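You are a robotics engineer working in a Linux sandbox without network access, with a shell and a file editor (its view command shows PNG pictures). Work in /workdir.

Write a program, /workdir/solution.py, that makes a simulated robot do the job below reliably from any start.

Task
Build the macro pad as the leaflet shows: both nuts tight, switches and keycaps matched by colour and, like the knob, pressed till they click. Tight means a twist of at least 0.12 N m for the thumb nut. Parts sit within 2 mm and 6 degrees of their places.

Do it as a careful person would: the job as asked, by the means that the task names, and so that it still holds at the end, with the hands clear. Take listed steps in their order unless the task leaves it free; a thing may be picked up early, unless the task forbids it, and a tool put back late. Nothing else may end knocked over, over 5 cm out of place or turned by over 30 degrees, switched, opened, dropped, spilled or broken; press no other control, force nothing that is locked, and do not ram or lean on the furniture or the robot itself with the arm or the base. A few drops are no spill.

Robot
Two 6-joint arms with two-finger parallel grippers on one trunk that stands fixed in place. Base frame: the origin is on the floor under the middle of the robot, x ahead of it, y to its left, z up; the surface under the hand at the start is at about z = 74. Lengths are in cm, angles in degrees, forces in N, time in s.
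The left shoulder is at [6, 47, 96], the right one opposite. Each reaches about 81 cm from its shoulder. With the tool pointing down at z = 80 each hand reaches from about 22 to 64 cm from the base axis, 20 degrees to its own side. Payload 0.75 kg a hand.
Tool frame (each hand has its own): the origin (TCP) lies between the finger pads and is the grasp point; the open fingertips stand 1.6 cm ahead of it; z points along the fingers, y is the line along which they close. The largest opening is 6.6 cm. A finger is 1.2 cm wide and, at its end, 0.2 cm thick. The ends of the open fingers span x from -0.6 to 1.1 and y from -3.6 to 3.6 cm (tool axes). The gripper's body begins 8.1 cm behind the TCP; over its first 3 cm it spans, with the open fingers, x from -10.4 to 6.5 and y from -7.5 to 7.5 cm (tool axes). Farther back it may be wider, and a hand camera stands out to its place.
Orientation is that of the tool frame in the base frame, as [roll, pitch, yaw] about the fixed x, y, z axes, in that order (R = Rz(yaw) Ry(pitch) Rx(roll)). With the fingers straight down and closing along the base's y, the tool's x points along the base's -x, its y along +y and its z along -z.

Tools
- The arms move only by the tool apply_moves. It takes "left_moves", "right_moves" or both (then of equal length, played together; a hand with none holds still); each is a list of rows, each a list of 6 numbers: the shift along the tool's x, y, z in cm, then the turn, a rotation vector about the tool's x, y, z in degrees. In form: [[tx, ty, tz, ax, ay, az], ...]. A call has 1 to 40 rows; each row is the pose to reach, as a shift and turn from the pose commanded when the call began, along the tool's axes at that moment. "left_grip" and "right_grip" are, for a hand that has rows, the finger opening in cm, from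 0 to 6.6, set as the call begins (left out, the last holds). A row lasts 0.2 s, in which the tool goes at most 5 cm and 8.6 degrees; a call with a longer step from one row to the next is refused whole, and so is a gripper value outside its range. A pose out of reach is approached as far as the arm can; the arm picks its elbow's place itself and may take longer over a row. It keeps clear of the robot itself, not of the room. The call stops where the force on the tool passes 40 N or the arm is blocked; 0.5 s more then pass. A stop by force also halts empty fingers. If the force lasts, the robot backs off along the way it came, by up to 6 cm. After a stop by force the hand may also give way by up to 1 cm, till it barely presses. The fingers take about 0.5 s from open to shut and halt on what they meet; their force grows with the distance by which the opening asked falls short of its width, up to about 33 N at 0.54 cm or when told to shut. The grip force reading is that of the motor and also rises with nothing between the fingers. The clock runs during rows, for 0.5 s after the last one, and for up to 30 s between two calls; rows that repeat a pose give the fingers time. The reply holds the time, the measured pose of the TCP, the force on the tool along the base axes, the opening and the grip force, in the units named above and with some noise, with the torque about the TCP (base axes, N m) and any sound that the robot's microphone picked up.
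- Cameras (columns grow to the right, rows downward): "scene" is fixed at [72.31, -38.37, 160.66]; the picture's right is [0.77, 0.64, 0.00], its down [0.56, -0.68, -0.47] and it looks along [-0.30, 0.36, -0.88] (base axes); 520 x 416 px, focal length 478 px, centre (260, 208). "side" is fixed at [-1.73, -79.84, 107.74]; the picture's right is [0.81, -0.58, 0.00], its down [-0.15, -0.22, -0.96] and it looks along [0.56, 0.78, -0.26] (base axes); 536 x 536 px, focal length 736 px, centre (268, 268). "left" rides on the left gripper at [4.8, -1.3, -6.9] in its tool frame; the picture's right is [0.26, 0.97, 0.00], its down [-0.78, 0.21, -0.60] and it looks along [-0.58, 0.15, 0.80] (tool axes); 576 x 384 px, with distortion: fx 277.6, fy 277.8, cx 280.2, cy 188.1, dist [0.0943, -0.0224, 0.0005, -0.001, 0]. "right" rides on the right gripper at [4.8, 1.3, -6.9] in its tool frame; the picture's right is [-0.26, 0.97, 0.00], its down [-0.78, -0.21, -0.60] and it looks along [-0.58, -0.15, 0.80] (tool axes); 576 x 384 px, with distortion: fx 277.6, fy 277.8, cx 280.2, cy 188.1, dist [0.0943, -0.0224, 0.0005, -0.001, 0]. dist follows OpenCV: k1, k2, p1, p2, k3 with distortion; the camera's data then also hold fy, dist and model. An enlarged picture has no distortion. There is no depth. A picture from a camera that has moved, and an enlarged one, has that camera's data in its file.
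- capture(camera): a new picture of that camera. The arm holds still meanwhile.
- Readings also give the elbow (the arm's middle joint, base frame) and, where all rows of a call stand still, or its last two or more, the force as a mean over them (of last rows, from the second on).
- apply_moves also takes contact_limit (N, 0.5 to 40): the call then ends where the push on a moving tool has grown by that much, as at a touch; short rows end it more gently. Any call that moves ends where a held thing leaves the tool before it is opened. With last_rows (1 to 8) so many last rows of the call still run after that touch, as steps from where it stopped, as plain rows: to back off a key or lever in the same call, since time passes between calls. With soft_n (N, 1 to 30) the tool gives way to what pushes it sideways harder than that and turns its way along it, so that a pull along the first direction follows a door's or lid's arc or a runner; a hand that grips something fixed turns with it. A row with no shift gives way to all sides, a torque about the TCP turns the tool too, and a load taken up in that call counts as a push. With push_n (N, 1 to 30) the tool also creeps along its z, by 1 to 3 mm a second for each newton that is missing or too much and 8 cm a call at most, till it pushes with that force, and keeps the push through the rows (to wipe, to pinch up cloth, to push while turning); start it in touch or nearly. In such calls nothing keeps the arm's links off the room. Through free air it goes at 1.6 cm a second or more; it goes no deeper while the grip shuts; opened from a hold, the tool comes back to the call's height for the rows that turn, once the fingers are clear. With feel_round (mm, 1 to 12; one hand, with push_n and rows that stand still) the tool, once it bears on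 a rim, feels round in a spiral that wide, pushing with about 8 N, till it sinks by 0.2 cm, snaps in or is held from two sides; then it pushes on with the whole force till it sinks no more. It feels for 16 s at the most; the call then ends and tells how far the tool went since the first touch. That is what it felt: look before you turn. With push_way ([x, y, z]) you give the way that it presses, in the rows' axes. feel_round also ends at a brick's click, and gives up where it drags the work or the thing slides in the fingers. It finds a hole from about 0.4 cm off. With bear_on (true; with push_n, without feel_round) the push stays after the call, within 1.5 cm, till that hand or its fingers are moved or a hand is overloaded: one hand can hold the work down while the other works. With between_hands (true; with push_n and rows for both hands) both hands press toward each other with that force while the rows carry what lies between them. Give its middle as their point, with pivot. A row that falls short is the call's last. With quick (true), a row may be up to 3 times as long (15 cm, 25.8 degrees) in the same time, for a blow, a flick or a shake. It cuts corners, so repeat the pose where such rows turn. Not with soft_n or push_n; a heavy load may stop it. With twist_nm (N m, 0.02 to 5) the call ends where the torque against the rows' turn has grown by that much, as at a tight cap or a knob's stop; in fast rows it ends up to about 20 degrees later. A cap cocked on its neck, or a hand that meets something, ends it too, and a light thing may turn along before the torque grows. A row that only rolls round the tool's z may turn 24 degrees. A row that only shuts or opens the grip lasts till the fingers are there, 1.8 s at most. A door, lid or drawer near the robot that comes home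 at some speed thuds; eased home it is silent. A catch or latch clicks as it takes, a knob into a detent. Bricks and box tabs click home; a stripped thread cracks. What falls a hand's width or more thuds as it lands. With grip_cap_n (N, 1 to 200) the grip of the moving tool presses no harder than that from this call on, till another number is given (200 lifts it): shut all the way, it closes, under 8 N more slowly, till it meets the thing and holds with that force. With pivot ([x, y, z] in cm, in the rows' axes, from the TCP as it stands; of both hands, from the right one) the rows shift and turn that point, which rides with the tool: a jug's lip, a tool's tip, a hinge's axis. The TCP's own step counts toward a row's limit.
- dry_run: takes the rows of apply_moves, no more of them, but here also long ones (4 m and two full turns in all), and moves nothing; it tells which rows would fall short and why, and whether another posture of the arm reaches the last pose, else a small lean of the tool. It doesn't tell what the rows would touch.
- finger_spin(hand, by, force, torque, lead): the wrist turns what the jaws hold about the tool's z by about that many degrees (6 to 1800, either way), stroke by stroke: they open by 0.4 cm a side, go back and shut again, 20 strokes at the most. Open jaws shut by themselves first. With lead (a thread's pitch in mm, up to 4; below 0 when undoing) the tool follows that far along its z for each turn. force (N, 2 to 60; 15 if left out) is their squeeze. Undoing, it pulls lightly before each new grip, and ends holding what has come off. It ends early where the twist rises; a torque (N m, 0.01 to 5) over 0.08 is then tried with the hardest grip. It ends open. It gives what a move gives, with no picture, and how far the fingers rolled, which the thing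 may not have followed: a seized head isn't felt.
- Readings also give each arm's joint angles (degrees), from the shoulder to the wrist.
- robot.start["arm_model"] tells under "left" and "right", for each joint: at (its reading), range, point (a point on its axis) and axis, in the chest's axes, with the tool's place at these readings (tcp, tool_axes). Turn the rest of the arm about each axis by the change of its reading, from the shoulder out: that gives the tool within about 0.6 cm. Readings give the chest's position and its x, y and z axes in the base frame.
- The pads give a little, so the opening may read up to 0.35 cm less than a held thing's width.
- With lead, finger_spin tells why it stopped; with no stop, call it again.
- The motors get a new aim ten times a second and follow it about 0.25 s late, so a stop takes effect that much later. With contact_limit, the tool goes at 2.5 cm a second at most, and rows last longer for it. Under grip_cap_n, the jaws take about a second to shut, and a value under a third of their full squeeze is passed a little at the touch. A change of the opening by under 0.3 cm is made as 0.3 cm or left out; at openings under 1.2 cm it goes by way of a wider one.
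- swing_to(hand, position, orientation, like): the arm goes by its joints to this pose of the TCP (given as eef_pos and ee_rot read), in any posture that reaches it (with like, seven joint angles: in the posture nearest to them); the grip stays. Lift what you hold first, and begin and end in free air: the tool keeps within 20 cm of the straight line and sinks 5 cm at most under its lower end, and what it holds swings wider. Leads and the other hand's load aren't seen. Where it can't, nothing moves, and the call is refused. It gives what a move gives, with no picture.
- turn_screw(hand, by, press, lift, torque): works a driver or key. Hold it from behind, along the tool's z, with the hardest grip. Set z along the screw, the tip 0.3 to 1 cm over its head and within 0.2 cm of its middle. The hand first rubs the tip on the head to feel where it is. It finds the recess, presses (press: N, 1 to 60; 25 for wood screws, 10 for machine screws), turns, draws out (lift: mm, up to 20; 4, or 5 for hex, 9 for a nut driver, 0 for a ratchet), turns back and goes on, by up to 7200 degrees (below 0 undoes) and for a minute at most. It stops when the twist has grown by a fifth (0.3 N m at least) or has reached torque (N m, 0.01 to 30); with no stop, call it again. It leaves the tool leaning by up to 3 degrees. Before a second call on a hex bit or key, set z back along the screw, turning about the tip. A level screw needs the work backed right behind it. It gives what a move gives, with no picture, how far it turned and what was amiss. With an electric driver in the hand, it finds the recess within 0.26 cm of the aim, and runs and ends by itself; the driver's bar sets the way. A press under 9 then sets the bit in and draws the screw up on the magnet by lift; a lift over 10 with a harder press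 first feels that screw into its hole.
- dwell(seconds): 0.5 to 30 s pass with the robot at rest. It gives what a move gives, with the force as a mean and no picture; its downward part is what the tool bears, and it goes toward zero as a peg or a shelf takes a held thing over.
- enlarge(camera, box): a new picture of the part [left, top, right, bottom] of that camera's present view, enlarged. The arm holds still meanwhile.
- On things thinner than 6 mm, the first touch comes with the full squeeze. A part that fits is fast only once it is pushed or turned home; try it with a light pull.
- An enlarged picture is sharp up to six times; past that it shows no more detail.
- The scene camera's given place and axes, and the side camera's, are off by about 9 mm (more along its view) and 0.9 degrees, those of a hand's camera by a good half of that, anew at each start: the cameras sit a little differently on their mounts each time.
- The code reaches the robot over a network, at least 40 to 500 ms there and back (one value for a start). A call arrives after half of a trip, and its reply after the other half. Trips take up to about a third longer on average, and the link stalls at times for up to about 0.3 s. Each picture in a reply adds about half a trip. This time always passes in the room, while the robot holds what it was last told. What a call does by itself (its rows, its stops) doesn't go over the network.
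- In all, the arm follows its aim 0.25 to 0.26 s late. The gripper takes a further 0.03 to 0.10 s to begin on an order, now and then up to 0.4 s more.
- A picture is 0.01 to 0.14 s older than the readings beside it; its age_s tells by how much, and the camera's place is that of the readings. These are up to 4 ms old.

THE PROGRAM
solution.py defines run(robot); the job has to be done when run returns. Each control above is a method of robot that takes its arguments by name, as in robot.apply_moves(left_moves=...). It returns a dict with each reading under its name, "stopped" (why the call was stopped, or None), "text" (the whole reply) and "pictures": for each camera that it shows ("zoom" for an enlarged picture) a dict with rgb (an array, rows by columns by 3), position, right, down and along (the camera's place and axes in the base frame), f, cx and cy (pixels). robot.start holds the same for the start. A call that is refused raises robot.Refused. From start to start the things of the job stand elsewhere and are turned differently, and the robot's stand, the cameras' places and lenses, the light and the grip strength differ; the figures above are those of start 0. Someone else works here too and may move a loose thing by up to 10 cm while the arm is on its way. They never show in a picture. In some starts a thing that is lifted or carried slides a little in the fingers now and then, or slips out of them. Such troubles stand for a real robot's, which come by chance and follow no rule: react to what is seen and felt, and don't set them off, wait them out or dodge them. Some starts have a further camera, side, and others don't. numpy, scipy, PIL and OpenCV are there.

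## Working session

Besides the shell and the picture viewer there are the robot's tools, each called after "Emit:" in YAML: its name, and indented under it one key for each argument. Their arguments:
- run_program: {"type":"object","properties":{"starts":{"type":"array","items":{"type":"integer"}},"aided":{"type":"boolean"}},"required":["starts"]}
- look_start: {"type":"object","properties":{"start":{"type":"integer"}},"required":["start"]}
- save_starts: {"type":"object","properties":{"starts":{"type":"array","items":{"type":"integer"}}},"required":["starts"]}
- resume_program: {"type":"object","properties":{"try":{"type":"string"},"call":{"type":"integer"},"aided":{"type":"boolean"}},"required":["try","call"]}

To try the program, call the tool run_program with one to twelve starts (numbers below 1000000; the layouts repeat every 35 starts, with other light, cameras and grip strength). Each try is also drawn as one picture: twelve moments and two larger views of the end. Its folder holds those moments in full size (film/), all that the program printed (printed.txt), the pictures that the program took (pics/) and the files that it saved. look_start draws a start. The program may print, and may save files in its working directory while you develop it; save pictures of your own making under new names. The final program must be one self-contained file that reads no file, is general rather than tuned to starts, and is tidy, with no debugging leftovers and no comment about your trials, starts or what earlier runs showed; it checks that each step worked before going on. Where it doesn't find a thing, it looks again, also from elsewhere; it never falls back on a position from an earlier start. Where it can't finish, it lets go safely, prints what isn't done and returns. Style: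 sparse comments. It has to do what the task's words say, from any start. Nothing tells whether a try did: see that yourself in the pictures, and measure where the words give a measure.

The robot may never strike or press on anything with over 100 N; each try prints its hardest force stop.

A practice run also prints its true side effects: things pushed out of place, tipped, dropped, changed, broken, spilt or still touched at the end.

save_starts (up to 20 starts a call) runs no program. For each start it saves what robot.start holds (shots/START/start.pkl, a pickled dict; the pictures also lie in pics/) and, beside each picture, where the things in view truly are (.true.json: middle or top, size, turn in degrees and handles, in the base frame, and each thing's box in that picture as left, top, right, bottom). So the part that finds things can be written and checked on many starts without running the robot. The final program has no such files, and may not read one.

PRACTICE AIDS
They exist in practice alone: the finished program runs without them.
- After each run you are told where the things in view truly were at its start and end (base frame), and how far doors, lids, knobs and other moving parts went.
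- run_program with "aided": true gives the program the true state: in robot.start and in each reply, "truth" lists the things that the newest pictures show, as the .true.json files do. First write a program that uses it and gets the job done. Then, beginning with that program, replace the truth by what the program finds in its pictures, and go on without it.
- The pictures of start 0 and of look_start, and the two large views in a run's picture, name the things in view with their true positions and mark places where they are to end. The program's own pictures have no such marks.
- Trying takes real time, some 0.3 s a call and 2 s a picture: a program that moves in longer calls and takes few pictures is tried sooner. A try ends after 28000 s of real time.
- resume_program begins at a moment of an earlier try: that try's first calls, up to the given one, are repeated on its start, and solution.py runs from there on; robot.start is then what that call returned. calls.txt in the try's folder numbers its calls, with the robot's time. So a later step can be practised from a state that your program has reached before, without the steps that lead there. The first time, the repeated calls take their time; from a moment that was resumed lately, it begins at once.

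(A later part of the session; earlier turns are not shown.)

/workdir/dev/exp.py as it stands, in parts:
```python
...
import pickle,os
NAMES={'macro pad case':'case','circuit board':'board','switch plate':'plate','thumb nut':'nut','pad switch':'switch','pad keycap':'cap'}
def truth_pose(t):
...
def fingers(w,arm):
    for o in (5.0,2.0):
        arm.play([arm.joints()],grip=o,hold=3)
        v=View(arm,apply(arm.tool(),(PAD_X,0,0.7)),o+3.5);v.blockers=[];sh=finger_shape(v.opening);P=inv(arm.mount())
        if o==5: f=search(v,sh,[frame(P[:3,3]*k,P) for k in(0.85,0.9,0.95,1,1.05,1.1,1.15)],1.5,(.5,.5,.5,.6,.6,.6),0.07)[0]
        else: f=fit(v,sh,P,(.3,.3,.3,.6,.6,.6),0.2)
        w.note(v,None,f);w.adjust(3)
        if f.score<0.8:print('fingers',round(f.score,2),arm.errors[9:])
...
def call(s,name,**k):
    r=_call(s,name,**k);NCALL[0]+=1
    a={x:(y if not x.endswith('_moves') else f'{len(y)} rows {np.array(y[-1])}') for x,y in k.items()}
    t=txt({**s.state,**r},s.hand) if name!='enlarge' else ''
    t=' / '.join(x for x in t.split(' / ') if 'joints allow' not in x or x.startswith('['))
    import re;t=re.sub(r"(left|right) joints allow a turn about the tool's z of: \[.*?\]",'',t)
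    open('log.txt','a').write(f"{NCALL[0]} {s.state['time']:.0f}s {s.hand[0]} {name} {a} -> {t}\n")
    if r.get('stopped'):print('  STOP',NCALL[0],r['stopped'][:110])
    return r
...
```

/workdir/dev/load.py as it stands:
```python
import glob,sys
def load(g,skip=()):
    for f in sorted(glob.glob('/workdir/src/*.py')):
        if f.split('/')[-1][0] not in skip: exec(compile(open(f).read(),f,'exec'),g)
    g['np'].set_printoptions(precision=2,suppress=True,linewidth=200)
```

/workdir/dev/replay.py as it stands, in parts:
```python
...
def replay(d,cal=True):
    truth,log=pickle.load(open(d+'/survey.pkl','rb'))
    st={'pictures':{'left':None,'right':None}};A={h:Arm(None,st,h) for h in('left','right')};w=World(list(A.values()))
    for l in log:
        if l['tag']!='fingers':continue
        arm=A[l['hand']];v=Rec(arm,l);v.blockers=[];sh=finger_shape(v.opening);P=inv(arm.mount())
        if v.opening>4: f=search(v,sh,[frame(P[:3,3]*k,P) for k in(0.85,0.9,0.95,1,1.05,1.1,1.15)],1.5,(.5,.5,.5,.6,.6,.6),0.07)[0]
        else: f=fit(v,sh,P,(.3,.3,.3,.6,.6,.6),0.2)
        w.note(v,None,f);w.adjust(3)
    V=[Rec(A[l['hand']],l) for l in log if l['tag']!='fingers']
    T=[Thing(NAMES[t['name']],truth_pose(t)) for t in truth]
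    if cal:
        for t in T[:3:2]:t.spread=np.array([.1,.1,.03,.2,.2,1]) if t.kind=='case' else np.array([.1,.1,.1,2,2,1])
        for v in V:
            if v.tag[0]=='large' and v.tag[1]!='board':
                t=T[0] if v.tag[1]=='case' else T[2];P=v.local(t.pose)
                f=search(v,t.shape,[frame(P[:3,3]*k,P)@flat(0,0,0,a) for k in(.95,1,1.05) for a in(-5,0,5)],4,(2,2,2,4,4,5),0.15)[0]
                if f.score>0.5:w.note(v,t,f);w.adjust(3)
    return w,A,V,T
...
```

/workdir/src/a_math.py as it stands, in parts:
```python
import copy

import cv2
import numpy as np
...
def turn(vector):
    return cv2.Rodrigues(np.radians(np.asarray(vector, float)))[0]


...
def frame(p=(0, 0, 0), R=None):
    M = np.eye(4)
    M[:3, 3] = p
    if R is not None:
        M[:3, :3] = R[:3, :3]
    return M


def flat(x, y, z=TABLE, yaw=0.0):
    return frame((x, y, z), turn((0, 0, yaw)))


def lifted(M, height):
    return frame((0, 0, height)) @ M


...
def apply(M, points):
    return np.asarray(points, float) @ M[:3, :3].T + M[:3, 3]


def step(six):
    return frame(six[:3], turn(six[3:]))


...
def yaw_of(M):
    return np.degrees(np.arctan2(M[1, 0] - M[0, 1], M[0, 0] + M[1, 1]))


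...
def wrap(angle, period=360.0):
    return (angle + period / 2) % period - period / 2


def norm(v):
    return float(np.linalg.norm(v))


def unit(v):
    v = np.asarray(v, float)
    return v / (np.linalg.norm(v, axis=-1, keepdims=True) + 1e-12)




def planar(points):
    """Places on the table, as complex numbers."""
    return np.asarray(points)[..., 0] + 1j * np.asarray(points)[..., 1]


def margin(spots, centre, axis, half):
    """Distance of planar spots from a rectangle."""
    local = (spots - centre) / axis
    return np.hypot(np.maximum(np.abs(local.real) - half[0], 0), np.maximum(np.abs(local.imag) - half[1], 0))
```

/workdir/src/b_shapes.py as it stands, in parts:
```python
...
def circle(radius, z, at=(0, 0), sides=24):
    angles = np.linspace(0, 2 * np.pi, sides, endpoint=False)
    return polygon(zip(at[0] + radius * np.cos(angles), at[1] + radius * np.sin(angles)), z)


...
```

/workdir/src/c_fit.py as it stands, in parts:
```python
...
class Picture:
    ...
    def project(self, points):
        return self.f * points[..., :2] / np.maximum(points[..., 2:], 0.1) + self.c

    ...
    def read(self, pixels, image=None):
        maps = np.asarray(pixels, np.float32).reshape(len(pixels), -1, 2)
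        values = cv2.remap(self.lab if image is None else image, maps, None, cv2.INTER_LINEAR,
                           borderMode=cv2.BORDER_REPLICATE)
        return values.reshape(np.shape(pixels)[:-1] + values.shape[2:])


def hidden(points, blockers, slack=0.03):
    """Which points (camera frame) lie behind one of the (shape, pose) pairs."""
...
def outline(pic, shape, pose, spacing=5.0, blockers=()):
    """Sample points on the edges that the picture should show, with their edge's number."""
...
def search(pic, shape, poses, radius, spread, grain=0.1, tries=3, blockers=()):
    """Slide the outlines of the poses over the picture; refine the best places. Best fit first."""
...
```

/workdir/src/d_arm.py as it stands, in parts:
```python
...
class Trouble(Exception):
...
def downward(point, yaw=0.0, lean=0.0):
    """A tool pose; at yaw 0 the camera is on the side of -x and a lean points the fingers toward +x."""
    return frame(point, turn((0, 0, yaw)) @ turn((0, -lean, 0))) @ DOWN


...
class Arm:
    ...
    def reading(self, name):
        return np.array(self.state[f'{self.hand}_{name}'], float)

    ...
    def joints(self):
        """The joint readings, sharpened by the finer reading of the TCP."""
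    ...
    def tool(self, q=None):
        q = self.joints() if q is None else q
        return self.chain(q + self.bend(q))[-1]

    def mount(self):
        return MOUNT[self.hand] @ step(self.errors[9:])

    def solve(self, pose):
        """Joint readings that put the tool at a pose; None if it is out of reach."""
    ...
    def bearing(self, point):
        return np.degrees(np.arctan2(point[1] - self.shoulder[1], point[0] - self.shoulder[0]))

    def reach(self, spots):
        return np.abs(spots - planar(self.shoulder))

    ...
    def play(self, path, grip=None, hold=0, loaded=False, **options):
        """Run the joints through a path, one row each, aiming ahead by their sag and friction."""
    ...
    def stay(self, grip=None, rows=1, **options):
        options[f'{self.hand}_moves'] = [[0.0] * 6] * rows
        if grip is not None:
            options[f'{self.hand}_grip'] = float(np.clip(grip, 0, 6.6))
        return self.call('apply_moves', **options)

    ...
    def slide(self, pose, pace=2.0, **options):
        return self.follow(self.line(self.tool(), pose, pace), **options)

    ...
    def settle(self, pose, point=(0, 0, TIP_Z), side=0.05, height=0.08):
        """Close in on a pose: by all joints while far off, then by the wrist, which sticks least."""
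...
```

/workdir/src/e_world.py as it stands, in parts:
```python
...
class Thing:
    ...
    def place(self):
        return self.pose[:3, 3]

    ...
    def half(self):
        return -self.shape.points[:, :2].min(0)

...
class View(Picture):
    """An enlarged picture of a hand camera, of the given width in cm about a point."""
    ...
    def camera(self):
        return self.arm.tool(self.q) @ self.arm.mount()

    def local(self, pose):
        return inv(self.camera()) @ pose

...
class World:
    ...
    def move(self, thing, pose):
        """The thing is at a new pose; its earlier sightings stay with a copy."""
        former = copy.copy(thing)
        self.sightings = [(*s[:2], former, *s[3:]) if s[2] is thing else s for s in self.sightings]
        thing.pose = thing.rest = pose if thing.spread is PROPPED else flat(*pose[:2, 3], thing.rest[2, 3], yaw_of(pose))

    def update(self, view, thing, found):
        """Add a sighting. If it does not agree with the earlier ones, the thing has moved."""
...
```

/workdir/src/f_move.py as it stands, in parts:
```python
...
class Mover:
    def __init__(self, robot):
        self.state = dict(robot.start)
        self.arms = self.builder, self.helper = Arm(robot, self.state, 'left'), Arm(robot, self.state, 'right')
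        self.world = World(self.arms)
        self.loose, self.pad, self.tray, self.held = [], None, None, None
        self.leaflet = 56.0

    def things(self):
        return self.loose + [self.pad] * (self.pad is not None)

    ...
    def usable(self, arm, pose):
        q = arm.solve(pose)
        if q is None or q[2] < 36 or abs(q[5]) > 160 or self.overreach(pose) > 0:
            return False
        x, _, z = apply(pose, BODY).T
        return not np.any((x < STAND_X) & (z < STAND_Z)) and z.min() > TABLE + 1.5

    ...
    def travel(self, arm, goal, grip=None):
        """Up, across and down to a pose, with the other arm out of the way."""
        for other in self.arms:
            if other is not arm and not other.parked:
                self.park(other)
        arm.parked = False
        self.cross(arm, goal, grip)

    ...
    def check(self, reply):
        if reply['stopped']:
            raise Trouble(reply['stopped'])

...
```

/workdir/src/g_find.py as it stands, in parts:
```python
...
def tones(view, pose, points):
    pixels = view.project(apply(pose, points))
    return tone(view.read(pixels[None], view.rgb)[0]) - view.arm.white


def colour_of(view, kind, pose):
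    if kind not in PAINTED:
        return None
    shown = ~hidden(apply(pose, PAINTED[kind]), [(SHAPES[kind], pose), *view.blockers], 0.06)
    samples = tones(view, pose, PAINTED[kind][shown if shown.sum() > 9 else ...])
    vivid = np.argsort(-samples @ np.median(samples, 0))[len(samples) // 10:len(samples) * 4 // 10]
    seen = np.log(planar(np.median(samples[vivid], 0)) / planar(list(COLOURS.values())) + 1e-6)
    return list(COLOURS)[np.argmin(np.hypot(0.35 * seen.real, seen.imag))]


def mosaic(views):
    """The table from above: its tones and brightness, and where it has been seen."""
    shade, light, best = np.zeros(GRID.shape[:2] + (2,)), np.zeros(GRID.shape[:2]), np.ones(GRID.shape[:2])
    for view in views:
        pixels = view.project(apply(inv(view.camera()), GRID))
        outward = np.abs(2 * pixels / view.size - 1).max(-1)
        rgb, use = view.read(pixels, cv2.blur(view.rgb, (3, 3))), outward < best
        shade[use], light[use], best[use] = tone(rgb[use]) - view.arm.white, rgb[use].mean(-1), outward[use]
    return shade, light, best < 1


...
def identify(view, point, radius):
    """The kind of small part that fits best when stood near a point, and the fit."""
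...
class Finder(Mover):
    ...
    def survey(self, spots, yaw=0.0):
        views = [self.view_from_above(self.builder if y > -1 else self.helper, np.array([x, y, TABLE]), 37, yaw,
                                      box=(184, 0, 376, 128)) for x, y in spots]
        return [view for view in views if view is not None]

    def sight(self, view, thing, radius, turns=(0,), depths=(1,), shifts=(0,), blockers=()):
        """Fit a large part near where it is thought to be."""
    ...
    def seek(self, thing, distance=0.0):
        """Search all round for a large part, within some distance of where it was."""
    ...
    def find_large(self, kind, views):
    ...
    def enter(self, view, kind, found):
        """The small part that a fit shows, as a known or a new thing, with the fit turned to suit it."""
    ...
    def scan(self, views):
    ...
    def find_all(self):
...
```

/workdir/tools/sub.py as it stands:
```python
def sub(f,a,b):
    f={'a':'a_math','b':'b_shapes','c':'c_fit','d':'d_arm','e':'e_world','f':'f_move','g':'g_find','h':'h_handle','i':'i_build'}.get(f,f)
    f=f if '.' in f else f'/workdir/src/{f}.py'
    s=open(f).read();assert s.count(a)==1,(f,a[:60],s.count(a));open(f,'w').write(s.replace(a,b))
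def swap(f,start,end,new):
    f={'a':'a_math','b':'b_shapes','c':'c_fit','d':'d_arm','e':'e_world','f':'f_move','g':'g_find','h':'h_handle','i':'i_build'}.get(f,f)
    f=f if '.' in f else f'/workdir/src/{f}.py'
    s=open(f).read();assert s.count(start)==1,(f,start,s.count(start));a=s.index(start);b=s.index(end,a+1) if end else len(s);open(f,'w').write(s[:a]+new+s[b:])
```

View /workdir/start0/pics/000_scene.png

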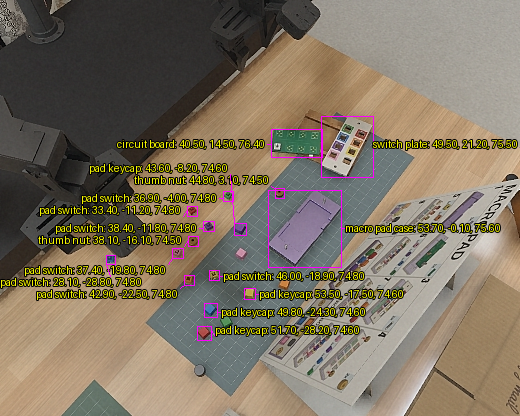

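```bash
cd /workdir; cat > src/h_handle.py <<'EOF'


# ---------------------------------------------------------------- taking and putting down

# Height of the fingertips over a part's foot, and the opening that the jaws read on it.
HOLDS = {'switch': (0.6, 1.43), 'cap': (0.25, 1.73), 'nut': (0.35, 1.67), 'knob': (0.5, 1.83),
         'board': (0.1, 5.13), 'plate': (-0.1, 5.74)}
SPOTS = planar(np.mgrid[23:50:1.0, -16:45:1.0].reshape(2, -1).T)
REACH = 55.0


def tips(point, yaw=0.0, lean=0.0):
    return downward(point, yaw, lean) @ frame((-PAD_X, 0, -TIP_Z))


def backed(pose, distance):
    return pose @ frame((0, 0, -distance))


def standoff(thing):
    return 7.0 if thing.kind in LARGE else 4.5


class Way:
    """How to take a thing: the tool's pose in the thing's frame, and where to put it if it cannot be fitted so."""

    def __init__(self, arm, thing, angle, skew, lean):
        low, self.width = HOLDS[thing.kind]
        slope = np.radians(lean)
        self.arm, self.angle, self.skew, self.lean, self.goal = arm, angle, skew, lean, None
        square_on = tips((0.35 * np.tan(slope), 0, max(low, 0.2 + 0.5 * abs(np.sin(slope))) if lean else low), 0, lean)
        self.local = flat(0, 0, 0, angle + skew) @ square_on
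        self.grasp = inv(square_on) @ flat(0, 0, 0, -angle * (thing.kind in LARGE))
        self.opening = min(self.width + 1.4 + abs(skew) / 40, 6.6)


class Handler(Finder):
    def approachable(self, arm, pose, distance=4.5):
        return all(self.usable(arm, p) for p in (pose, backed(pose, distance), lifted(pose, 4)))

    def ways(self, thing):
        """All ways to take a thing, the best first."""
        angles = range(0, 360, 180 if thing.kind in LARGE else 15 if thing.kind in ROUND else 90)
        skews = (0, -12, 12, -24, 24) if thing.kind in PAINTED else (0,)
        leans = (0, 14, -14, 28, -28) if thing.kind in LARGE else (0, 14, 28, 42)
        ways = []
        for arm, angle, skew, lean in itertools.product(self.arms, angles, skews, leans):
            way = Way(arm, thing, angle, skew, lean)
            pose = thing.pose @ way.local
            if arm.reach(thing.spot) < 76 and self.approachable(arm, pose, standoff(thing)):
                room = min(self.room(backed(pose, d), way.opening, thing) for d in (0, 1.5))
                if room < 0.3 and thing.kind not in LARGE:
                    way.opening -= 0.6
                    room = min(self.room(backed(pose, d), way.opening, thing) for d in (0, 1.5)) - 0.15
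                way.cost = (abs(lean) / 14 + abs(skew) / 6 + abs(arm.solve(pose)[5]) / 90
                            + max(0.8 - room, 0) + 30 * max(0.15 - room, 0))
                ways.append(way)
        return sorted(ways, key=lambda way: way.cost)

    def placings(self, kind, grasp, seat):
        """Poses on the pad at which the builder can set a part that it holds so, the best first."""
        turns = range(0, 360, 360 if kind in LARGE else 30 if kind in ROUND else 90)
        options = []
        for angle in turns:
            home = seat @ flat(0, 0, 0, angle)
            pose = self.pad.pose @ home @ inv(grasp)
            if self.approachable(self.builder, pose):
                crosswise = abs(pose[:3, 1] @ self.pad.pose[:3, 1])
                options.append((abs(self.builder.solve(pose)[5]) / 180 - 3 * crosswise * (kind != 'nut'), home))
        return [home for _, home in sorted(options, key=lambda option: option[0])]

    def direct(self, thing, way, seat):
        return (way.arm is self.builder and way.skew == 0 and (way.lean == 0 or thing.kind == 'board' and abs(way.lean) < 20)
                and bool(self.placings(thing.kind, way.grasp, seat)))

    def free_pose(self, arm, thing, grasp, seat=None, shunned=()):
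        """A clear place on the table where this arm can put a thing and the builder can take it."""
        others = [t for t in self.things() + [self.tray] if t is not thing] + list(shunned)
        room = np.min([t.margin(SPOTS) for t in others], 0) - thing.half.min()
        cost = (0.1 * np.abs(SPOTS - thing.spot) + 2 * np.maximum(3.2 + np.ptp(thing.half) - room, 0)
                + 0.5 * np.maximum(self.builder.reach(SPOTS) - REACH + 4, 0))
        fit_to_use = (room > 1.6) & (self.builder.reach(SPOTS) < REACH) & (SPOTS.real < self.leaflet - 9)
        ahead = -(turn((0, 0, 0)) @ inv(grasp))[:3, 0] if False else -inv(grasp)[:3, 0]
        stretch = 57 + 20 * np.hypot(*inv(grasp)[:2, 2])
        trial = copy.copy(thing)
        for k in np.flatnonzero(fit_to_use & (arm.reach(SPOTS) < stretch))[np.argsort(cost[fit_to_use & (arm.reach(SPOTS) < stretch)])][:150]:
            point = (SPOTS[k].real, SPOTS[k].imag, TABLE)
            for angle in (0, -30, 30, -60, 60, -90, 90, 180):
                trial.pose = flat(*point, arm.bearing(point) + angle - np.degrees(np.arctan2(ahead[1], ahead[0])))
                if (min(t.margin(trial.rim()).min() for t in others) > 1.2 and min(trial.margin(t.spot) for t in others) > 2
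                        and self.approachable(arm, trial.pose @ inv(grasp))
                        and (seat is None or thing.kind not in LARGE or any(
                            self.direct(thing, way, seat) and self.approachable(self.builder, trial.pose @ way.local, 7)
                            for way in (Way(self.builder, thing, angle, 0, 0) for angle in (0, 180))))):
                    return trial.pose
        return None

    def choose(self, thing, seat=None, shunned=()):
        """The best way to fit a part straight away, or else to bring it to a better place."""
        ways = self.ways(thing)
        for way in ways:
            if seat is not None and way.cost < ways[0].cost + 5 and self.direct(thing, way, seat):
                return way
        tried = set()
        for way in ways:
            if (way.arm, way.lean) not in tried:
                tried.add((way.arm, way.lean))
                way.goal = self.free_pose(way.arm, thing, way.grasp, seat, shunned)
                if way.goal is not None:
                    return way
        raise Trouble(f'no way to take the {thing}')

    def locate(self, kind, colour=None):
        """A loose part of this kind and colour, searched for if none is known."""
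        for stage in range(6):
            known = [t for t in self.loose if (t.kind, t.colour) == (kind, colour)]
            if known:
                return max(known, key=lambda t: t.score)
            if kind in LARGE:
                self.loose.append(self.find_large(kind, self.survey(SURVEYS[0])))
            elif stage == 0:
                while self.hints:
                    spot = self.hints.pop()
                    self.scan(self.survey([(spot.real + dx, spot.imag) for dx in (-5.5, 5.5)]))
            else:
                self.scan(self.survey(SURVEYS[stage % 2], (0, 25, 0, -25, 40, -40)[stage]))
        raise Trouble(f'no {colour or ""} {kind} is to be found')

    def confirm(self, arm, thing):
        """Look closely at a part below the hand; False if it is not where it was thought to be."""
        before = thing.pose
        if thing.kind in LARGE:
            view = View(arm, thing.place, 20)
            found = self.sight(view, thing, 1.5, (-5, 0, 5))
            if found is None:
                if not self.seek(thing, 10):
                    self.loose.remove(thing)
                return False
        else:
            view = View(arm, thing.place + (0, 0, 0.7), 8)
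            kind, found = identify(view, thing.place, 1.5)
            seen, found = self.enter(view, kind, found) if found.score > 0.55 else (None, None)
            if seen is not thing:
                self.loose = [t for t in self.loose if t is not thing]
                self.hints.append(thing.spot)
                return False
        self.world.move(thing, view.camera() @ found.pose)
        self.world.update(view, thing, found)
        shift = gap(before, thing.pose)
        return norm(shift[:3]) < 1.2 and norm(shift[3:]) < 12

    def take(self, thing, way):
        arm = way.arm
        self.travel(arm, backed(thing.pose @ way.local, standoff(thing)), way.opening)
        if not self.confirm(arm, thing):
            return False
        pose = thing.pose @ way.local
        self.check(arm.slide(backed(pose, 1.7)))
        arm.settle(backed(pose, 1.5), side=0.1, height=0.3)
        arm.slide(pose, pace=0.35, contact_limit=6)
        if abs(arm.settle(pose, side=0.1)[2]) > 0.25:
            raise Trouble(f'the fingers do not get down beside the {thing}')
        arm.stay(0, 3)
        thing.grasp = way.grasp.copy()
        thing.grasp[::2, 3] = apply(inv(arm.tool()), thing.place)[::2]
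        if abs(arm.reading('width') - way.width) > 0.22:
            arm.stay(way.opening, 2)
            arm.slide(backed(pose, 3))
            return False
        self.loose.remove(thing)
        self.held, self.holder = thing, arm
        self.check(arm.slide(lifted(arm.tool(), 3)))
        return True

    def gauge(self):
        """Measure how the held part lies in the fingers."""
        arm, thing = self.holder, self.held
        view = View(arm, apply(arm.tool() @ thing.grasp, (0, 0, 0.5)), 22 if thing.kind in LARGE else 5)
        pose = inv(arm.mount()) @ thing.grasp
        found = fit(view, thing.shape, pose, (0.2, 0.03, 0.06, 1, 5, 2), 0.25)
        if found.score < 0.6 or norm(gap(pose, found.pose)[:3]) > 0.2:
            poses = [pose @ step((0, 0, 0, 0, angle, 0)) for angle in (0, -8, 8, -16, 16)]
            found = max(found, search(view, thing.shape, poses, 1.0, (0.5, 0.05, 0.5, 1, 8, 2), 0.05)[0], key=lambda f: f.score)
        if found.score < 0.5:
            raise Trouble(f'the {thing} lies askew in the fingers')
        thing.grasp = arm.mount() @ found.pose

    def let_go(self, play=0.8):
        arm, thing = self.holder, self.held
        arm.play([arm.joints()])
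        arm.stay(arm.reading('width') + play + 0.15, 2)
        self.world.move(thing, arm.tool() @ thing.grasp)
        self.held = None
        self.check(arm.slide(backed(arm.tool(), 3.5), pace=1.0))

    def put_down(self, goal):
        arm, thing = self.holder, self.held
        self.travel(arm, lifted(goal @ inv(thing.grasp), 3))
        self.gauge()
        pose = goal @ inv(thing.grasp)
        self.check(arm.slide(lifted(pose, 0.6)))
        arm.slide(lifted(pose, -0.3), pace=0.2, contact_limit=3)
        self.loose.append(thing)
        self.let_go(1.2)

    def fetch(self, kind, colour, seat):
        """Get a part into the builder's hand so that it can be set on its seat."""
        for _ in range(8):
            thing = self.locate(kind, colour)
            way = self.choose(thing, seat)
            if self.take(thing, way):
                if way.goal is None:
                    return thing
                self.put_down(way.goal)
        raise Trouble(f'the {kind} cannot be got hold of')
EOF
cat > /tmp/lay.py <<'EOF'
import json,glob,numpy as np
for s in range(35):
    f=f'/workdir/shots/{s}/pics/000_scene.true.json'
    T=json.load(open(f));T=T['things'] if isinstance(T,dict) else T
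    c=[t for t in T if t['name']=='macro pad case'][0];b=[t for t in T if t['name']=='circuit board'][0];p=[t for t in T if t['name']=='switch plate'][0]
    z=complex(*c['centre'][:2]);a=np.exp(1j*np.radians(c['yaw']))
    r=[abs(z+k*6.4*a-(6+47j)) for k in(-1,1)]
    print(s,'case',c['centre'][:2],round(c['yaw']),np.round(r,0),'board',b['centre'],round(b['yaw']),'plate',p['centre'][:2],round(p['yaw']))
EOF
python3 /tmp/lay.py
```

```text
0 case [53.7, -0.1] -90 [63. 72.] board [40.5, 14.5, 76.4] -151 plate [49.5, 21.2] -79
1 case [46.1, 14.9] -92 [48. 55.] board [38.8, 38.8, 76.3] 58 plate [47.7, 45.8] -53
2 case [51.9, 11.2] -91 [55. 62.] board [30.7, 8.7, 75.3] 61 plate [54.0, 28.3] -92
3 case [53.6, 16.0] -85 [53. 61.] board [41.7, 43.9, 76.2] -85 plate [50.5, 38.7] -78
4 case [51.9, 19.6] -110 [53. 55.] board [33.5, 33.4, 75.3] 172 plate [51.0, 38.3] -85
5 case [44.4, 3.0] -99 [55. 63.] board [34.0, 9.4, 75.3] -108 plate [47.7, 29.0] -77
6 case [54.9, 13.4] -105 [58. 62.] board [40.5, 3.4, 75.3] 0 plate [48.9, 33.9] -70
7 case [52.7, 7.8] -95 [58. 65.] board [40.5, 16.4, 75.3] 23 plate [53.3, 30.8] -81
8 case [48.8, 15.9] -104 [51. 56.] board [37.0, 16.1, 75.9] -99 plate [44.7, 34.0] -88
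9 case [45.2, 9.4] -93 [50. 59.] board [29.7, 7.2, 75.3] 111 plate [51.9, 28.8] -85
10 case [48.6, 20.9] -83 [46. 54.] board [37.1, 43.2, 76.5] 30 plate [46.5, 43.4] -72
11 case [52.4, 13.8] -162 [61. 54.] board [45.5, 36.6, 76.1] -55 plate [54.5, 31.6] -67
12 case [53.8, 10.6] 90 [64. 56.] board [37.2, 24.4, 75.3] -135 plate [56.3, 28.5] -90
13 case [52.6, 12.8] -85 [54. 62.] board [38.4, 23.9, 75.3] -78 plate [54.0, 33.0] -97
14 case [46.0, 13.3] -88 [48. 57.] board [36.8, 39.6, 76.2] -107 plate [50.5, 37.7] -92
15 case [50.0, 5.6] -82 [56. 66.] board [39.5, 2.9, 75.3] 72 plate [49.7, 31.1] -105
16 case [43.8, 11.8] -72 [46. 57.] board [37.6, 30.6, 76.3] 30 plate [49.6, 35.2] -96
17 case [44.8, 10.6] -178 [58. 49.] board [29.7, 34.5, 76.0] 179 plate [46.6, 30.0] -87
18 case [43.6, 20.0] -93 [43. 50.] board [31.3, 21.2, 75.3] -143 plate [52.6, 41.4] -77
19 case [47.0, 15.8] 107 [57. 46.] board [38.9, 45.9, 75.3] 47 plate [49.6, 33.7] -116
20 case [49.0, 11.0] -78 [51. 61.] board [33.7, 11.1, 75.3] 168 plate [51.0, 33.0] -81
21 case [47.0, 8.0] -90 [52. 61.] board [36.0, 14.2, 75.9] -140 plate [48.9, 31.2] -73
22 case [46.6, 11.1] -87 [50. 59.] board [29.5, 30.4, 76.0] 70 plate [45.0, 31.0] -77
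23 case [51.9, 1.2] 99 [70. 60.] board [32.3, 24.0, 76.0] 178 plate [46.5, 23.9] -87
24 case [45.1, 3.3] -114 [56. 62.] board [29.2, 7.9, 76.0] 64 plate [50.8, 24.9] -71
25 case [50.1, 16.1] -77 [49. 59.] board [29.2, 28.4, 75.3] 116 plate [48.3, 34.7] -103
26 case [54.4, 10.3] 117 [67. 55.] board [37.2, 30.9, 75.5] -160 plate [54.6, 30.6] -92
27 case [49.3, 4.9] 123 [67. 54.] board [33.5, 4.4, 76.0] 122 plate [45.2, 25.4] -89
28 case [53.1, 15.3] -88 [53. 61.] board [40.2, 14.0, 76.1] 151 plate [43.5, 33.9] -85
29 case [44.3, 18.7] -174 [53. 43.] board [37.8, 37.1, 76.0] -29 plate [55.1, 36.5] -74
30 case [49.0, 23.7] -105 [48. 51.] board [36.5, 15.0, 75.3] -46 plate [48.9, 45.5] -94
31 case [51.3, 15.2] -85 [51. 60.] board [36.8, 10.0, 75.3] 111 plate [51.5, 35.3] -79
32 case [44.9, 5.5] 98 [62. 52.] board [33.8, 4.1, 75.3] -90 plate [51.2, 23.6] -98
33 case [56.3, 11.0] 77 [65. 60.] board [40.3, 41.2, 76.2] 149 plate [46.1, 30.8] -123
34 case [55.8, 10.4] 101 [67. 57.] board [37.6, 21.0, 75.3] 11 plate [58.2, 31.1] -82
```

```bash
cd /workdir; cat > /tmp/e.py <<'EOF'
from sub import *
sub('a','import copy\n','import copy\nimport itertools\n')
sub('a','''    return v / (np.linalg.norm(v, axis=-1, keepdims=True) + 1e-12)



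''','''    return v / (np.linalg.norm(v, axis=-1, keepdims=True) + 1e-12)

''')
sub('f','''        self.loose, self.pad, self.tray, self.held = [], None, None, None
''','''        self.loose, self.hints = [], []
        self.pad = self.tray = self.held = self.holder = None
''')
swap('h','    def free_pose','    def choose','''    def free_pose(self, arm, thing, grasp, seat=None, shunned=()):
        """A clear place on the table where this arm can put a thing and the builder can take it."""
        others = [t for t in self.things() + [self.tray, *shunned] if t is not thing]
        room = np.min([t.margin(SPOTS) for t in others], 0) - thing.half.min()
        cost = (0.1 * np.abs(SPOTS - thing.spot) + 2 * np.maximum(2.5 + np.ptp(thing.half) - room, 0)
                + 0.5 * np.maximum(self.builder.reach(SPOTS) - REACH + 4, 0))
        good = np.flatnonzero((room > 1.5) & (self.builder.reach(SPOTS) < REACH) & (SPOTS.real < self.leaflet - 9)
                              & (arm.reach(SPOTS) < 57 + 20 * norm(grasp[2, :2])))
        trial, heading = copy.copy(thing), yaw_of(inv(grasp) @ DOWN)
        for k in good[np.argsort(cost[good])][:200]:
            point = (SPOTS[k].real, SPOTS[k].imag, TABLE)
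            for angle in (0, -30, 30, -60, 60, -90, 90, -120, 120):
                trial.pose = flat(*point, arm.bearing(point) + angle - heading)
                if any(t.margin(trial.rim()).min() < 1.2 or trial.margin(t.spot) < 2.2 for t in others):
                    continue
                if self.approachable(arm, trial.pose @ inv(grasp)) and (seat is None or any(
                        self.direct(trial, way, seat) and self.approachable(self.builder, trial.pose @ way.local)
                        for way in (Way(self.builder, trial, angle, 0, 0) for angle in (0, 180)))):
                    return trial.pose
        return None

''')
swap('g','def colour_of','def mosaic','''def colour_of(view, kind, pose):
    """Judged by the most vivid spots, since glare washes out the others."""
    if kind not in PAINTED:
        return None
    shown = ~hidden(apply(pose, PAINTED[kind]), [(SHAPES[kind], pose), *view.blockers], 0.06)
    samples = tones(view, pose, PAINTED[kind][shown if shown.sum() > 9 else ...])
    vivid = np.argsort(-samples @ np.median(samples, 0))[len(samples) // 30:len(samples) // 5 + 1]
    seen = np.log(planar(np.median(samples[vivid], 0)) / planar(list(COLOURS.values())) + 1e-6)
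    return list(COLOURS)[np.argmin(np.hypot(0.35 * seen.real, seen.imag))]


''')
EOF
PYTHONPATH=tools python3 /tmp/e.py
cat > src/i_tow.py <<'EOF'


# ---------------------------------------------------------------- bringing the case within reach

WHEELBASE = 12.0
HEADINGS = np.exp(2j * np.pi * np.arange(16) / 16)
LANDMARKS = planar([*SEATS.values(), ENCODER, *STUDS])


def tow_paths(centre, axis, steps=14, stride=1.5):
    """The case trails a stud like a trailer: its centre, axis and that stud by start, stud, heading and step."""
    end = np.array([-1, 1])[:, None]
    forward = axis[:, None, None] * end * np.ones(len(HEADINGS))
    hitch, track = centre[:, None, None] + STUDS[1][0] * forward, []
    for _ in range(steps):
        hitch = hitch + stride * HEADINGS
        forward = forward * np.exp(1j * stride / WHEELBASE * (HEADINGS / forward).imag)
        track.append((hitch - STUDS[1][0] * forward, forward * end, hitch))
    return np.moveaxis(track, 0, -1)


class Tower(Handler):
    def shortfall(self, centre, axis):
        """How far the seats of a case so placed lie outside the builder's working area."""
        spots = np.asarray(centre)[..., None] + np.asarray(axis)[..., None] * LANDMARKS
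        return np.max([self.builder.reach(spots) - REACH, 24 - spots.real, spots.real - self.leaflet + 8], (0, -1))

    def tow_plans(self):
        """First legs of the cheapest tows in one or two legs: the stud, its course, and the case's poses."""
        things, half = [self.tray, *self.loose], self.pad.half
        tolls = np.array([1000] + [{'plate': 1000, 'board': 25}.get(t.kind, 6) for t in self.loose])
        rims = [t.rim() if t.kind in (*LARGE, 'tray') else np.array([t.spot]) for t in things]
        start = np.array([self.pad.spot]), np.exp(1j * np.radians([yaw_of(self.pad.pose)]))
        needs = [min(margin(rim, *start, half).min() - 0.3, 1.2 if len(rim) > 1 else 2.3) for rim in rims]

        def leg(centre, axis, swept):
            centre, axis, hitch = tow_paths(centre, axis)
            hit = np.stack([margin(rim, centre[..., None], axis[..., None], half).min(-1) < need
                            for rim, need in zip(rims, needs)], -1)
            swept = np.logical_or.accumulate(hit, 3) | swept[:, None, None, None]
            nose = centre.real + half[0] * np.abs(axis.real) + half[1] * np.abs(axis.imag)
            reach = np.min([np.maximum.accumulate(arm.reach(hitch), -1) for arm in self.arms], 0)
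            pushed = np.maximum(-(HEADINGS[:, None] / (hitch - centre)).real * STUDS[1][0] - 0.4, 0)
            strain = 0.35 + 2 * pushed + 100 * (np.diff(nose, prepend=nose[..., :1]) > 0) * (nose > self.leaflet - 1)
            return centre, axis, hitch, swept, 4 + np.cumsum(strain + 100 * (reach > 69) + 100 * (hitch.real < 23), -1)

        def total(centre, axis, swept, cost):
            return cost + swept @ tolls + 15 * np.maximum(self.shortfall(centre, axis) + 0.5, 0)

        centre, axis, hitch, swept, cost = (a[0] for a in leg(*start, np.zeros((1, len(things)), bool)))
        best = total(centre, axis, swept, cost)
        onward = (cost + swept @ tolls < best.min()) & (np.arange(cost.shape[-1]) % 2 == 1)
        last = leg(centre[onward], axis[onward], swept[onward])
        second = total(*last[:2], last[3], last[4]).min((1, 2, 3), initial=1e9) + cost[onward]
        best[onward] = np.minimum(best[onward], second)
        for end, heading, k in zip(*np.unravel_index(np.argsort(best, None)[:60], best.shape)):
            poses = [flat(c.real, c.imag, TABLE, np.degrees(np.angle(a)))
                     for c, a in zip(centre[end, heading, :k + 1], axis[end, heading, :k + 1])]
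            in_way = [t for t, hit in zip(things, swept[end, heading, k]) if hit]
            if self.tray not in in_way:
                yield end, HEADINGS[heading] * 1.5 * (k + 1), poses, in_way

    def pinches(self, end, course):
        """An arm and its tool's pose, in the pad's frame, that can pinch this stud and draw it along."""
        nut = self.nuts[end] is not None
        foot = (DECK + 0.1 if self.stage > 1 else RIM + 0.1) + 0.3 * nut
        for lean, angle, arm in itertools.product((0, 15, 30, 42, 50), (0, -20, 20, -40, 40, -65, 65, -90, 90), self.arms):
            slope = np.radians(lean)
            point = apply(self.pad.pose, (*STUDS[end], foot + 0.2 + 0.5 * np.sin(slope)))
            pose = tips(point, arm.bearing(point) + angle, lean) @ frame((0, 0, 0.2 * np.sin(slope)))
            if self.room(pose, 3.0 if nut else 2.2) > 0.1 and all(
                    self.approachable(arm, frame((s.real, s.imag, 0)) @ pose) for s in course * np.linspace(0, 1, 4)):
                return arm, inv(self.pad.pose) @ pose, 3.0 if nut else 2.2
        return None

    def sight_pad(self, arm, point=(0, 0, RIM), width=20, radius=1.0, turns=(0,)):
        """Fit the pad anew; the latest look tells best where it is for the hand in this posture."""
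        view = View(arm, apply(self.pad.pose, point), width)
        held = [(self.held.shape, inv(arm.mount()) @ self.held.grasp)] if self.held else []
        found = self.sight(view, self.pad, radius, turns, blockers=held)
        if found:
            self.world.move(self.pad, view.camera() @ found.pose)
            self.world.update(view, self.pad, found)
        return found and (view, found)

    def find_pad(self):
        if not self.seek(self.pad, 10) and not self.seek(self.pad, 18):
            raise Trouble('the case is not to be found')

    def tow(self, arm, local, opening, course, poses):
        self.travel(arm, backed(self.pad.pose @ local, 6), opening)
        before = self.pad.spot
        if not self.sight_pad(arm, radius=2.0) or abs(self.pad.spot - before) > 1.5:
            return self.find_pad()
        pose = self.pad.pose @ local
        self.check(arm.slide(backed(pose, 2.2)))
        arm.settle(backed(pose, 2), side=0.1, height=0.3)
        self.check(arm.slide(pose, pace=0.4, contact_limit=8))
        arm.settle(pose, side=0.1)
        arm.stay(0, 3)
        start = arm.tool()
        if arm.reading('width') > 0.2:
            arm.slide(frame((course.real, course.imag, 0)) @ start, pace=0.7, loaded=True)
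            arm.play([arm.joints()])
        moved = planar(arm.tool()[:3, 3] - start[:3, 3]) / course
        arm.stay(opening + 0.6, 2)
        self.world.move(self.pad, [self.pad.pose, *poses][int(np.clip(round(moved.real * len(poses)), 0, len(poses)))])
        self.check(arm.slide(backed(arm.tool(), 6)))
        if not self.sight_pad(arm, radius=3.0, turns=range(-16, 17, 8)):
            self.find_pad()

    def bring_pad(self):
        """Draw the case into the builder's working area, first clearing what lies in its way."""
        for _ in range(16):
            if self.shortfall(self.pad.spot, np.exp(1j * np.radians(yaw_of(self.pad.pose)))) < 1.2:
                return True
            for end, course, poses, in_way in self.tow_plans():
                pinch = self.pinches(end, course)
                if pinch:
                    break
            else:
                raise Trouble('the case cannot be drawn within reach')
            if not in_way:
                self.tow(*pinch, course, poses)
                continue
            way = self.choose(in_way[0], shunned=[Thing('case', pose) for pose in poses])
            if self.take(in_way[0], way):
                self.put_down(way.goal)
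            else:
                self.follow_hints()
        return False
EOF
cat > /tmp/e.py <<'EOF'
from sub import *
sub('h','''            elif stage == 0:
                while self.hints:
                    spot = self.hints.pop()
                    self.scan(self.survey([(spot.real + dx, spot.imag) for dx in (-5.5, 5.5)]))
''','''            elif stage == 0:
                self.follow_hints()
''')
sub('h','''    def locate(self''','''    def follow_hints(self):
        """Look round the places where a part went missing or may have been covered."""
        while self.hints:
            spot = self.hints.pop()
            self.scan(self.survey([(spot.real + dx, spot.imag) for dx in (-5.5, 5.5)]))

    def locate(self''')
sub('f','''        self.leaflet = 56.0
''','''        self.leaflet, self.stage, self.nuts = 56.0, 0, [None, None]
''')
EOF
PYTHONPATH=tools python3 /tmp/e.py
cat > dev/wrap.py <<'EOF'
# dev wrapper: logging, overlays, snapshots. exec after load(globals())
import pickle,os,re,time,types,traceback
NAMES={'macro pad case':'case','circuit board':'board','switch plate':'plate','thumb nut':'nut','pad switch':'switch','pad keycap':'cap'}
NCALL=[0];DEPTH=[0];os.makedirs('ov',exist_ok=True);T0=time.time()
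def log(*a):open('log.txt','a').write(' '.join(str(x) for x in a)+'\n')
def draw(pic,items,name=None,s=1):
    im=cv2.resize(pic.rgb[...,::-1],None,fx=s,fy=s,interpolation=cv2.INTER_CUBIC)
    for shape,pose in items:
        P,_,_=outline(pic,shape,pose,7,[i for i in items if i[0] is not shape])
        for u in (pic.project(apply(pose,P))+0.5)*s-0.5: cv2.circle(im,tuple(int(x*16) for x in u),12,(0,0,255),-1,cv2.LINE_AA,4)
    if name:cv2.imwrite(name,im)
    return im
def txt(r,h='left'):
    keep=[l for l in r['text'].split('\n') if not l.startswith(('left_','right_','chest','time')) and 'joints allow' not in l]
    return f"{r[h+'_eef_pos']} F{r[h+'_wrist_force']} Tz{r[h+'_ft_torque'][2]} w{r[h+'_width']} g{r[h+'_gripper_force']} "+' / '.join(k[:90] for k in keep)
_call=Arm.call
def call(s,name,**k):
    r=_call(s,name,**k);NCALL[0]+=1
    a=' '.join(f'{x}={y:.2f}' if isinstance(y,float) else f'{x}={y}' if not x.endswith('_moves') else f'{len(y)}r' for x,y in k.items()).replace(s.hand+'_','')
    log(f"{NCALL[0]} {s.state['time']:.0f}s {s.hand[0]} {name[:5]} {a}",'-> '+txt({**s.state,**r},s.hand) if name!='enlarge' else '')
    return r
Arm.call=call
def kind_of(shape):return next((k for k,v in SHAPES.items() if v is shape),'pad')
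def hook(name):
    f=globals()[name]
    def g(pic,*a,**k):
        DEPTH[0]+=1
        try:r=f(pic,*a,**k)
        finally:DEPTH[0]-=1
        if DEPTH[0]==0:
            if name=='identify':sh,best,P=SHAPES[r[0]],r[1],pic.local(frame(a[0]))
            else:sh,best,P=a[0],(r[0] if name=='search' else r),(a[1][0] if name=='search' else a[1])
            log('     ',name,kind_of(sh),round(best.score,2),best.count,gap(P,best.pose),colour_of(pic,r[0],best.pose) if name=='identify' else '')
            pic.items={**getattr(pic,'items',{}),id(sh):(sh,best.pose)}
            if not hasattr(pic,'n'):pic.n=NCALL[0]
            draw(pic,list(pic.items.values()),f'ov/{pic.n}.jpg')
        return r
    globals()[name]=g
for n in('fit','search','identify'):hook(n)
def quiet(f):
    def g(*a,**k):
        DEPTH[0]+=1
        try:return f(*a,**k)
        finally:DEPTH[0]-=1
    return g
end_for_end=quiet(end_for_end);Finder.scan=quiet(Finder.scan)
def trace(cls,*names,show=lambda r:r):
    for name in names:
        def make(f,name):
            def g(s,*a,**k):
                d=[str(x) if isinstance(x,(Thing,str,int,complex)) else x.hand if isinstance(x,Arm) else f'way({x.arm.hand} a{x.angle} s{x.skew} l{x.lean} o{x.opening:.1f} c{getattr(x,"cost",0):.1f} {None if x.goal is None else x.goal[:2,3]})' if isinstance(x,Way) else '' for x in a]
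                log('>>',name,*d,f'[{time.time()-T0:.0f}]');r=f(s,*a,**k);log('<<',name,r if isinstance(r,(bool,float,str,Thing,np.ndarray,np.bool_)) else '');return r
            return g
        setattr(cls,name,make(getattr(cls,name),name))
def register():
    m=sys.modules.setdefault('snap',types.ModuleType('snap'))
    for c in list(globals().values()):
        if isinstance(c,type) and c.__name__ in('Arm','World','Thing','Shape','View','Picture','Fit','Job','Way'):c.__module__='snap';setattr(m,c.__name__,c)
def dump(job,name):
    register();rb=job.builder.robot
    for a in job.arms:a.robot=None
    st={x:job.state.pop(x) for x in('pictures','truth') if x in job.state}
    pickle.dump((job,NCALL[0]),open(name,'wb'))
    for a in job.arms:a.robot=rb
    job.state.update(st)
def restore(name,robot):
    register();job,NCALL[0]=pickle.load(open(name,'rb'))
    for a in job.arms:a.robot=robot
    job.state.update(robot.start)
    for t in job.things()+[s[2] for s in job.world.sightings if s[2] is not None]:
        t.spread=PROPPED if t.spread[2]>1 else RESTING if np.array_equal(t.spread,RESTING) else t.spread
        if t is not job.pad:t.shape=SHAPES[t.kind]
    return job
def listing(job):
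    log('things',' | '.join(f'{t} {t.place[:2].round(1)} {yaw_of(t.pose):.0f} {t.score:.2f}' for t in job.things()),'leaflet',job.leaflet)
EOF
cat > solution.py <<'EOF'
import sys; sys.path.insert(0,'/workdir/dev')
from load import load; load(globals()); exec(open('/workdir/dev/wrap.py').read())
class Job(Tower):pass
trace(Job,'take','put_down','tow','find_large','choose','survey','gauge')
def run(robot):
    job=Job(robot)
    try:
        job.find_all();listing(job);dump(job,f'{NCALL[0]}.pkl');print(NCALL,len(job.loose),job.leaflet,round(time.time()-T0))
        print(job.bring_pad(),job.pad.place,yaw_of(job.pad.pose));listing(job);dump(job,f'{NCALL[0]}.pkl');print(NCALL)
    except Exception:traceback.print_exc(file=sys.stdout)
EOF
```

```text
(no output)
```

Emit:
run_program:
  starts: [0,3,7]

```text
start 0: the program ran to its end; ended at 216 s after 134 calls; force stops 0; side effects: none; picture: runs/030_start0/film.png
truly, at the start (base frame, cm): macro pad case middle [53.7, -0.1, 75.6], turned -90.0 degrees; circuit board middle [40.5, 14.5, 76.4], turned -151.0 degrees; switch plate middle [49.5, 21.2, 75.5], turned -79.0 degrees; thumb nut middle [38.1, -16.1, 74.5], turned 19.0 degrees; thumb nut middle [44.8, 3.1, 74.5], turned -123.0 degrees; pad switch middle [36.9, -4.0, 74.8], turned 94.0 degrees; pad switch middle [33.4, -11.2, 74.8], turned -12.0 degrees; pad switch middle [37.4, -19.8, 74.8], turned 108.0 degrees; pad switch middle [28.1, -28.8, 74.8], turned 131.0 degrees; pad switch middle [46.0, -18.9, 74.8], turned -119.0 degrees; pad switch middle [38.4, -11.8, 74.8], turned -106.0 degrees; pad switch middle [42.9, -22.5, 74.8], turned -66.0 degrees; pad keycap middle [43.6, -8.2, 74.6], turned -169.0 degrees; pad keycap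 middle [53.5, -17.5, 74.6], turned -151.0 degrees; pad keycap middle [49.8, -24.3, 74.6], turned -92.0 degrees; pad keycap middle [51.7, -28.2, 74.6], turned -98.0 degrees
truly, at the end (base frame, cm): macro pad case middle [48.1, -2.5, 75.6], turned -47.0 degrees; circuit board middle [40.5, 14.5, 76.4], turned -151.0 degrees; switch plate middle [49.5, 21.2, 75.5], turned -79.0 degrees; thumb nut middle [38.1, -16.1, 74.5], turned 19.0 degrees; thumb nut middle [27.0, 0.9, 74.5], turned -143.0 degrees; pad switch middle [36.9, -4.0, 74.8], turned 94.0 degrees; pad switch middle [33.4, -11.2, 74.8], turned -12.0 degrees; pad switch middle [37.4, -19.8, 74.8], turned 108.0 degrees; pad switch middle [28.1, -28.8, 74.8], turned 131.0 degrees; pad switch middle [46.0, -18.9, 74.8], turned -119.0 degrees; pad switch middle [38.4, -11.8, 74.8], turned -106.0 degrees; pad switch middle [42.9, -22.5, 74.8], turned -66.0 degrees; pad keycap middle [43.6, -8.2, 74.6], turned -169.0 degrees; pad keycap middle [53.5, -17.5, 74.6], turned -151.0 degrees; pad keycap middle [49.8, -24.3, 74.6], turned -92.0 degrees; pad keycap middle [51.7, -28.2, 74.6], turned -98.0 degrees
[77] 19 62.0 89
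Traceback (most recent call last):
  File "solution.py", line 9, in run
    print(job.bring_pad(),job.pad.place,yaw_of(job.pad.pose));listing(job);dump(job,f'{NCALL[0]}.pkl');print(NCALL)
          ~~~~~~~~~~~~~^^
  File "/workdir/src/i_tow.py", line 124, in bring_pad
    self.tow(*pinch, course, poses)
    ~~~~~~~~^^^^^^^^^^^^^^^^^^^^^^^
  File "<string>", line 52, in g
  File "/workdir/src/i_tow.py", line 98, in tow
    self.check(arm.slide(pose, pace=0.4, contact_limit=8))
    ~~~~~~~~~~^^^^^^^^^^^^^^^^^^^^^^^^^^^^^^^^^^^^^^^^^^^^
  File "/workdir/src/f_move.py", line 92, in check
    raise Trouble(reply['stopped'])
<run_path>.Trouble: stopped in row 6 (left hand): the force on the tool changed by as much as was asked; the commanded pose now lies on the row's line, as far along as the tool got

start 3: the program ran to its end; ended at 193 s after 87 calls; force stops 0; side effects: none; picture: runs/030_start3/film.png
truly, at the start (base frame, cm): macro pad case middle [53.6, 16.0, 75.6], turned -85.0 degrees; circuit board middle [41.7, 43.9, 76.2], turned -85.0 degrees; switch plate middle [50.5, 38.7, 75.5], turned -78.0 degrees; thumb nut middle [39.5, 7.7, 74.5], turned 111.0 degrees; thumb nut middle [47.1, 5.1, 74.5], turned -47.0 degrees; pad switch middle [42.1, -6.2, 74.8], turned 56.0 degrees; pad switch middle [38.8, 1.1, 74.8], turned -158.0 degrees; pad switch middle [33.7, -0.8, 74.8], turned -27.0 degrees; pad switch middle [37.3, -20.4, 74.8], turned -96.0 degrees; pad switch middle [38.1, 12.7, 74.8], turned -51.0 degrees; pad switch middle [51.1, -9.7, 74.8], turned -108.0 degrees; pad switch middle [46.8, -8.6, 74.8], turned -51.0 degrees; pad keycap middle [43.7, 12.0, 74.6], turned -73.0 degrees; pad keycap middle [48.0, -3.6,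 74.6], turned -90.0 degrees; pad keycap middle [54.1, -1.4, 74.6], turned -5.0 degrees; pad keycap middle [45.3, -13.4, 74.6], turned -162.0 degrees
truly, at the end (base frame, cm): macro pad case middle [45.3, 18.4, 75.6], turned -36.0 degrees; circuit board middle [41.7, 43.9, 76.2], turned -85.0 degrees; switch plate middle [50.5, 38.7, 75.5], turned -78.0 degrees; thumb nut middle [39.5, 7.7, 74.5], turned 111.0 degrees; thumb nut middle [47.1, 5.1, 74.5], turned -47.0 degrees; pad switch middle [42.1, -6.2, 74.8], turned 56.0 degrees; pad switch middle [38.8, 1.1, 74.8], turned -158.0 degrees; pad switch middle [33.7, -0.8, 74.8], turned -27.0 degrees; pad switch middle [37.3, -20.4, 74.8], turned -96.0 degrees; pad switch middle [38.1, 12.7, 74.8], turned -51.0 degrees; pad switch middle [51.1, -9.7, 74.8], turned -108.0 degrees; pad switch middle [46.8, -8.6, 74.8], turned -51.0 degrees; pad keycap middle [43.7, 12.0, 74.6], turned -73.0 degrees; pad keycap middle [48.0, -3.6, 74.6], turned -90.0 degrees; pad keycap middle [54.1, -1.4, 74.6], turned -5.0 degrees; pad keycap middle [45.3, -13.4, 74.6], turned -162.0 degrees
[77] 19 63.25 104
True [45.11 18.37 74.  ] -36.20270685726138
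[87]

start 7: the program ran to its end; ended at 351 s after 177 calls; force stops 0; side effects: none; picture: runs/030_start7/film.png
truly, at the start (base frame, cm): macro pad case middle [52.7, 7.8, 75.6], turned -95.0 degrees; circuit board middle [40.5, 16.4, 75.3], turned 23.0 degrees; switch plate middle [53.3, 30.8, 75.5], turned -81.0 degrees; thumb nut middle [43.8, 2.7, 74.5], turned 91.0 degrees; thumb nut middle [44.4, -3.2, 74.5], turned -28.0 degrees; pad switch middle [38.0, 2.9, 74.8], turned 93.0 degrees; pad switch middle [40.7, -4.8, 74.8], turned -2.0 degrees; pad switch middle [34.3, -5.8, 74.8], turned -89.0 degrees; pad switch middle [39.8, -28.3, 74.8], turned 158.0 degrees; pad switch middle [59.3, 4.7, 74.8], turned -67.0 degrees; pad switch middle [50.0, -3.8, 74.8], turned -92.0 degrees; pad switch middle [41.9, -8.6, 74.8], turned -42.0 degrees; pad keycap middle [46.5, -9.1, 74.6], turned -78.0 degrees; pad keycap middle [53.4, -7.7, 74.6], turned -55.0 degrees; pad keycap middle [47.8, -18.0, 74.6], turned -113.0 degrees; pad keycap middle [56.0, -15.9, 74.6], turned 26.0 degrees
truly, at the end (base frame, cm): macro pad case middle [35.7, 5.0, 75.6], turned -145.0 degrees; circuit board middle [40.5, 16.4, 75.3], turned 23.0 degrees; switch plate middle [53.3, 30.8, 75.5], turned -81.0 degrees; thumb nut middle [31.8, 9.0, 74.5], turned 91.0 degrees; thumb nut middle [44.4, -3.2, 74.5], turned -28.0 degrees; pad switch middle [26.8, 7.9, 74.8], turned 118.0 degrees; pad switch middle [40.7, -4.8, 74.8], turned -2.0 degrees; pad switch middle [34.3, -5.8, 74.8], turned -89.0 degrees; pad switch middle [39.8, -28.3, 74.8], turned 158.0 degrees; pad switch middle [59.3, 4.7, 74.8], turned -67.0 degrees; pad switch middle [50.0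, -3.8, 74.8], turned -92.0 degrees; pad switch middle [41.9, -8.6, 74.8], turned -42.0 degrees; pad keycap middle [46.5, -9.1, 74.6], turned -78.0 degrees; pad keycap middle [53.4, -7.7, 74.6], turned -55.0 degrees; pad keycap middle [47.8, -18.0, 74.6], turned -113.0 degrees; pad keycap middle [56.0, -15.9, 74.6], turned 26.0 degrees
[77] 19 64.0 103
True [35.79  5.29 74.  ] -144.1890707278133
[177]
```

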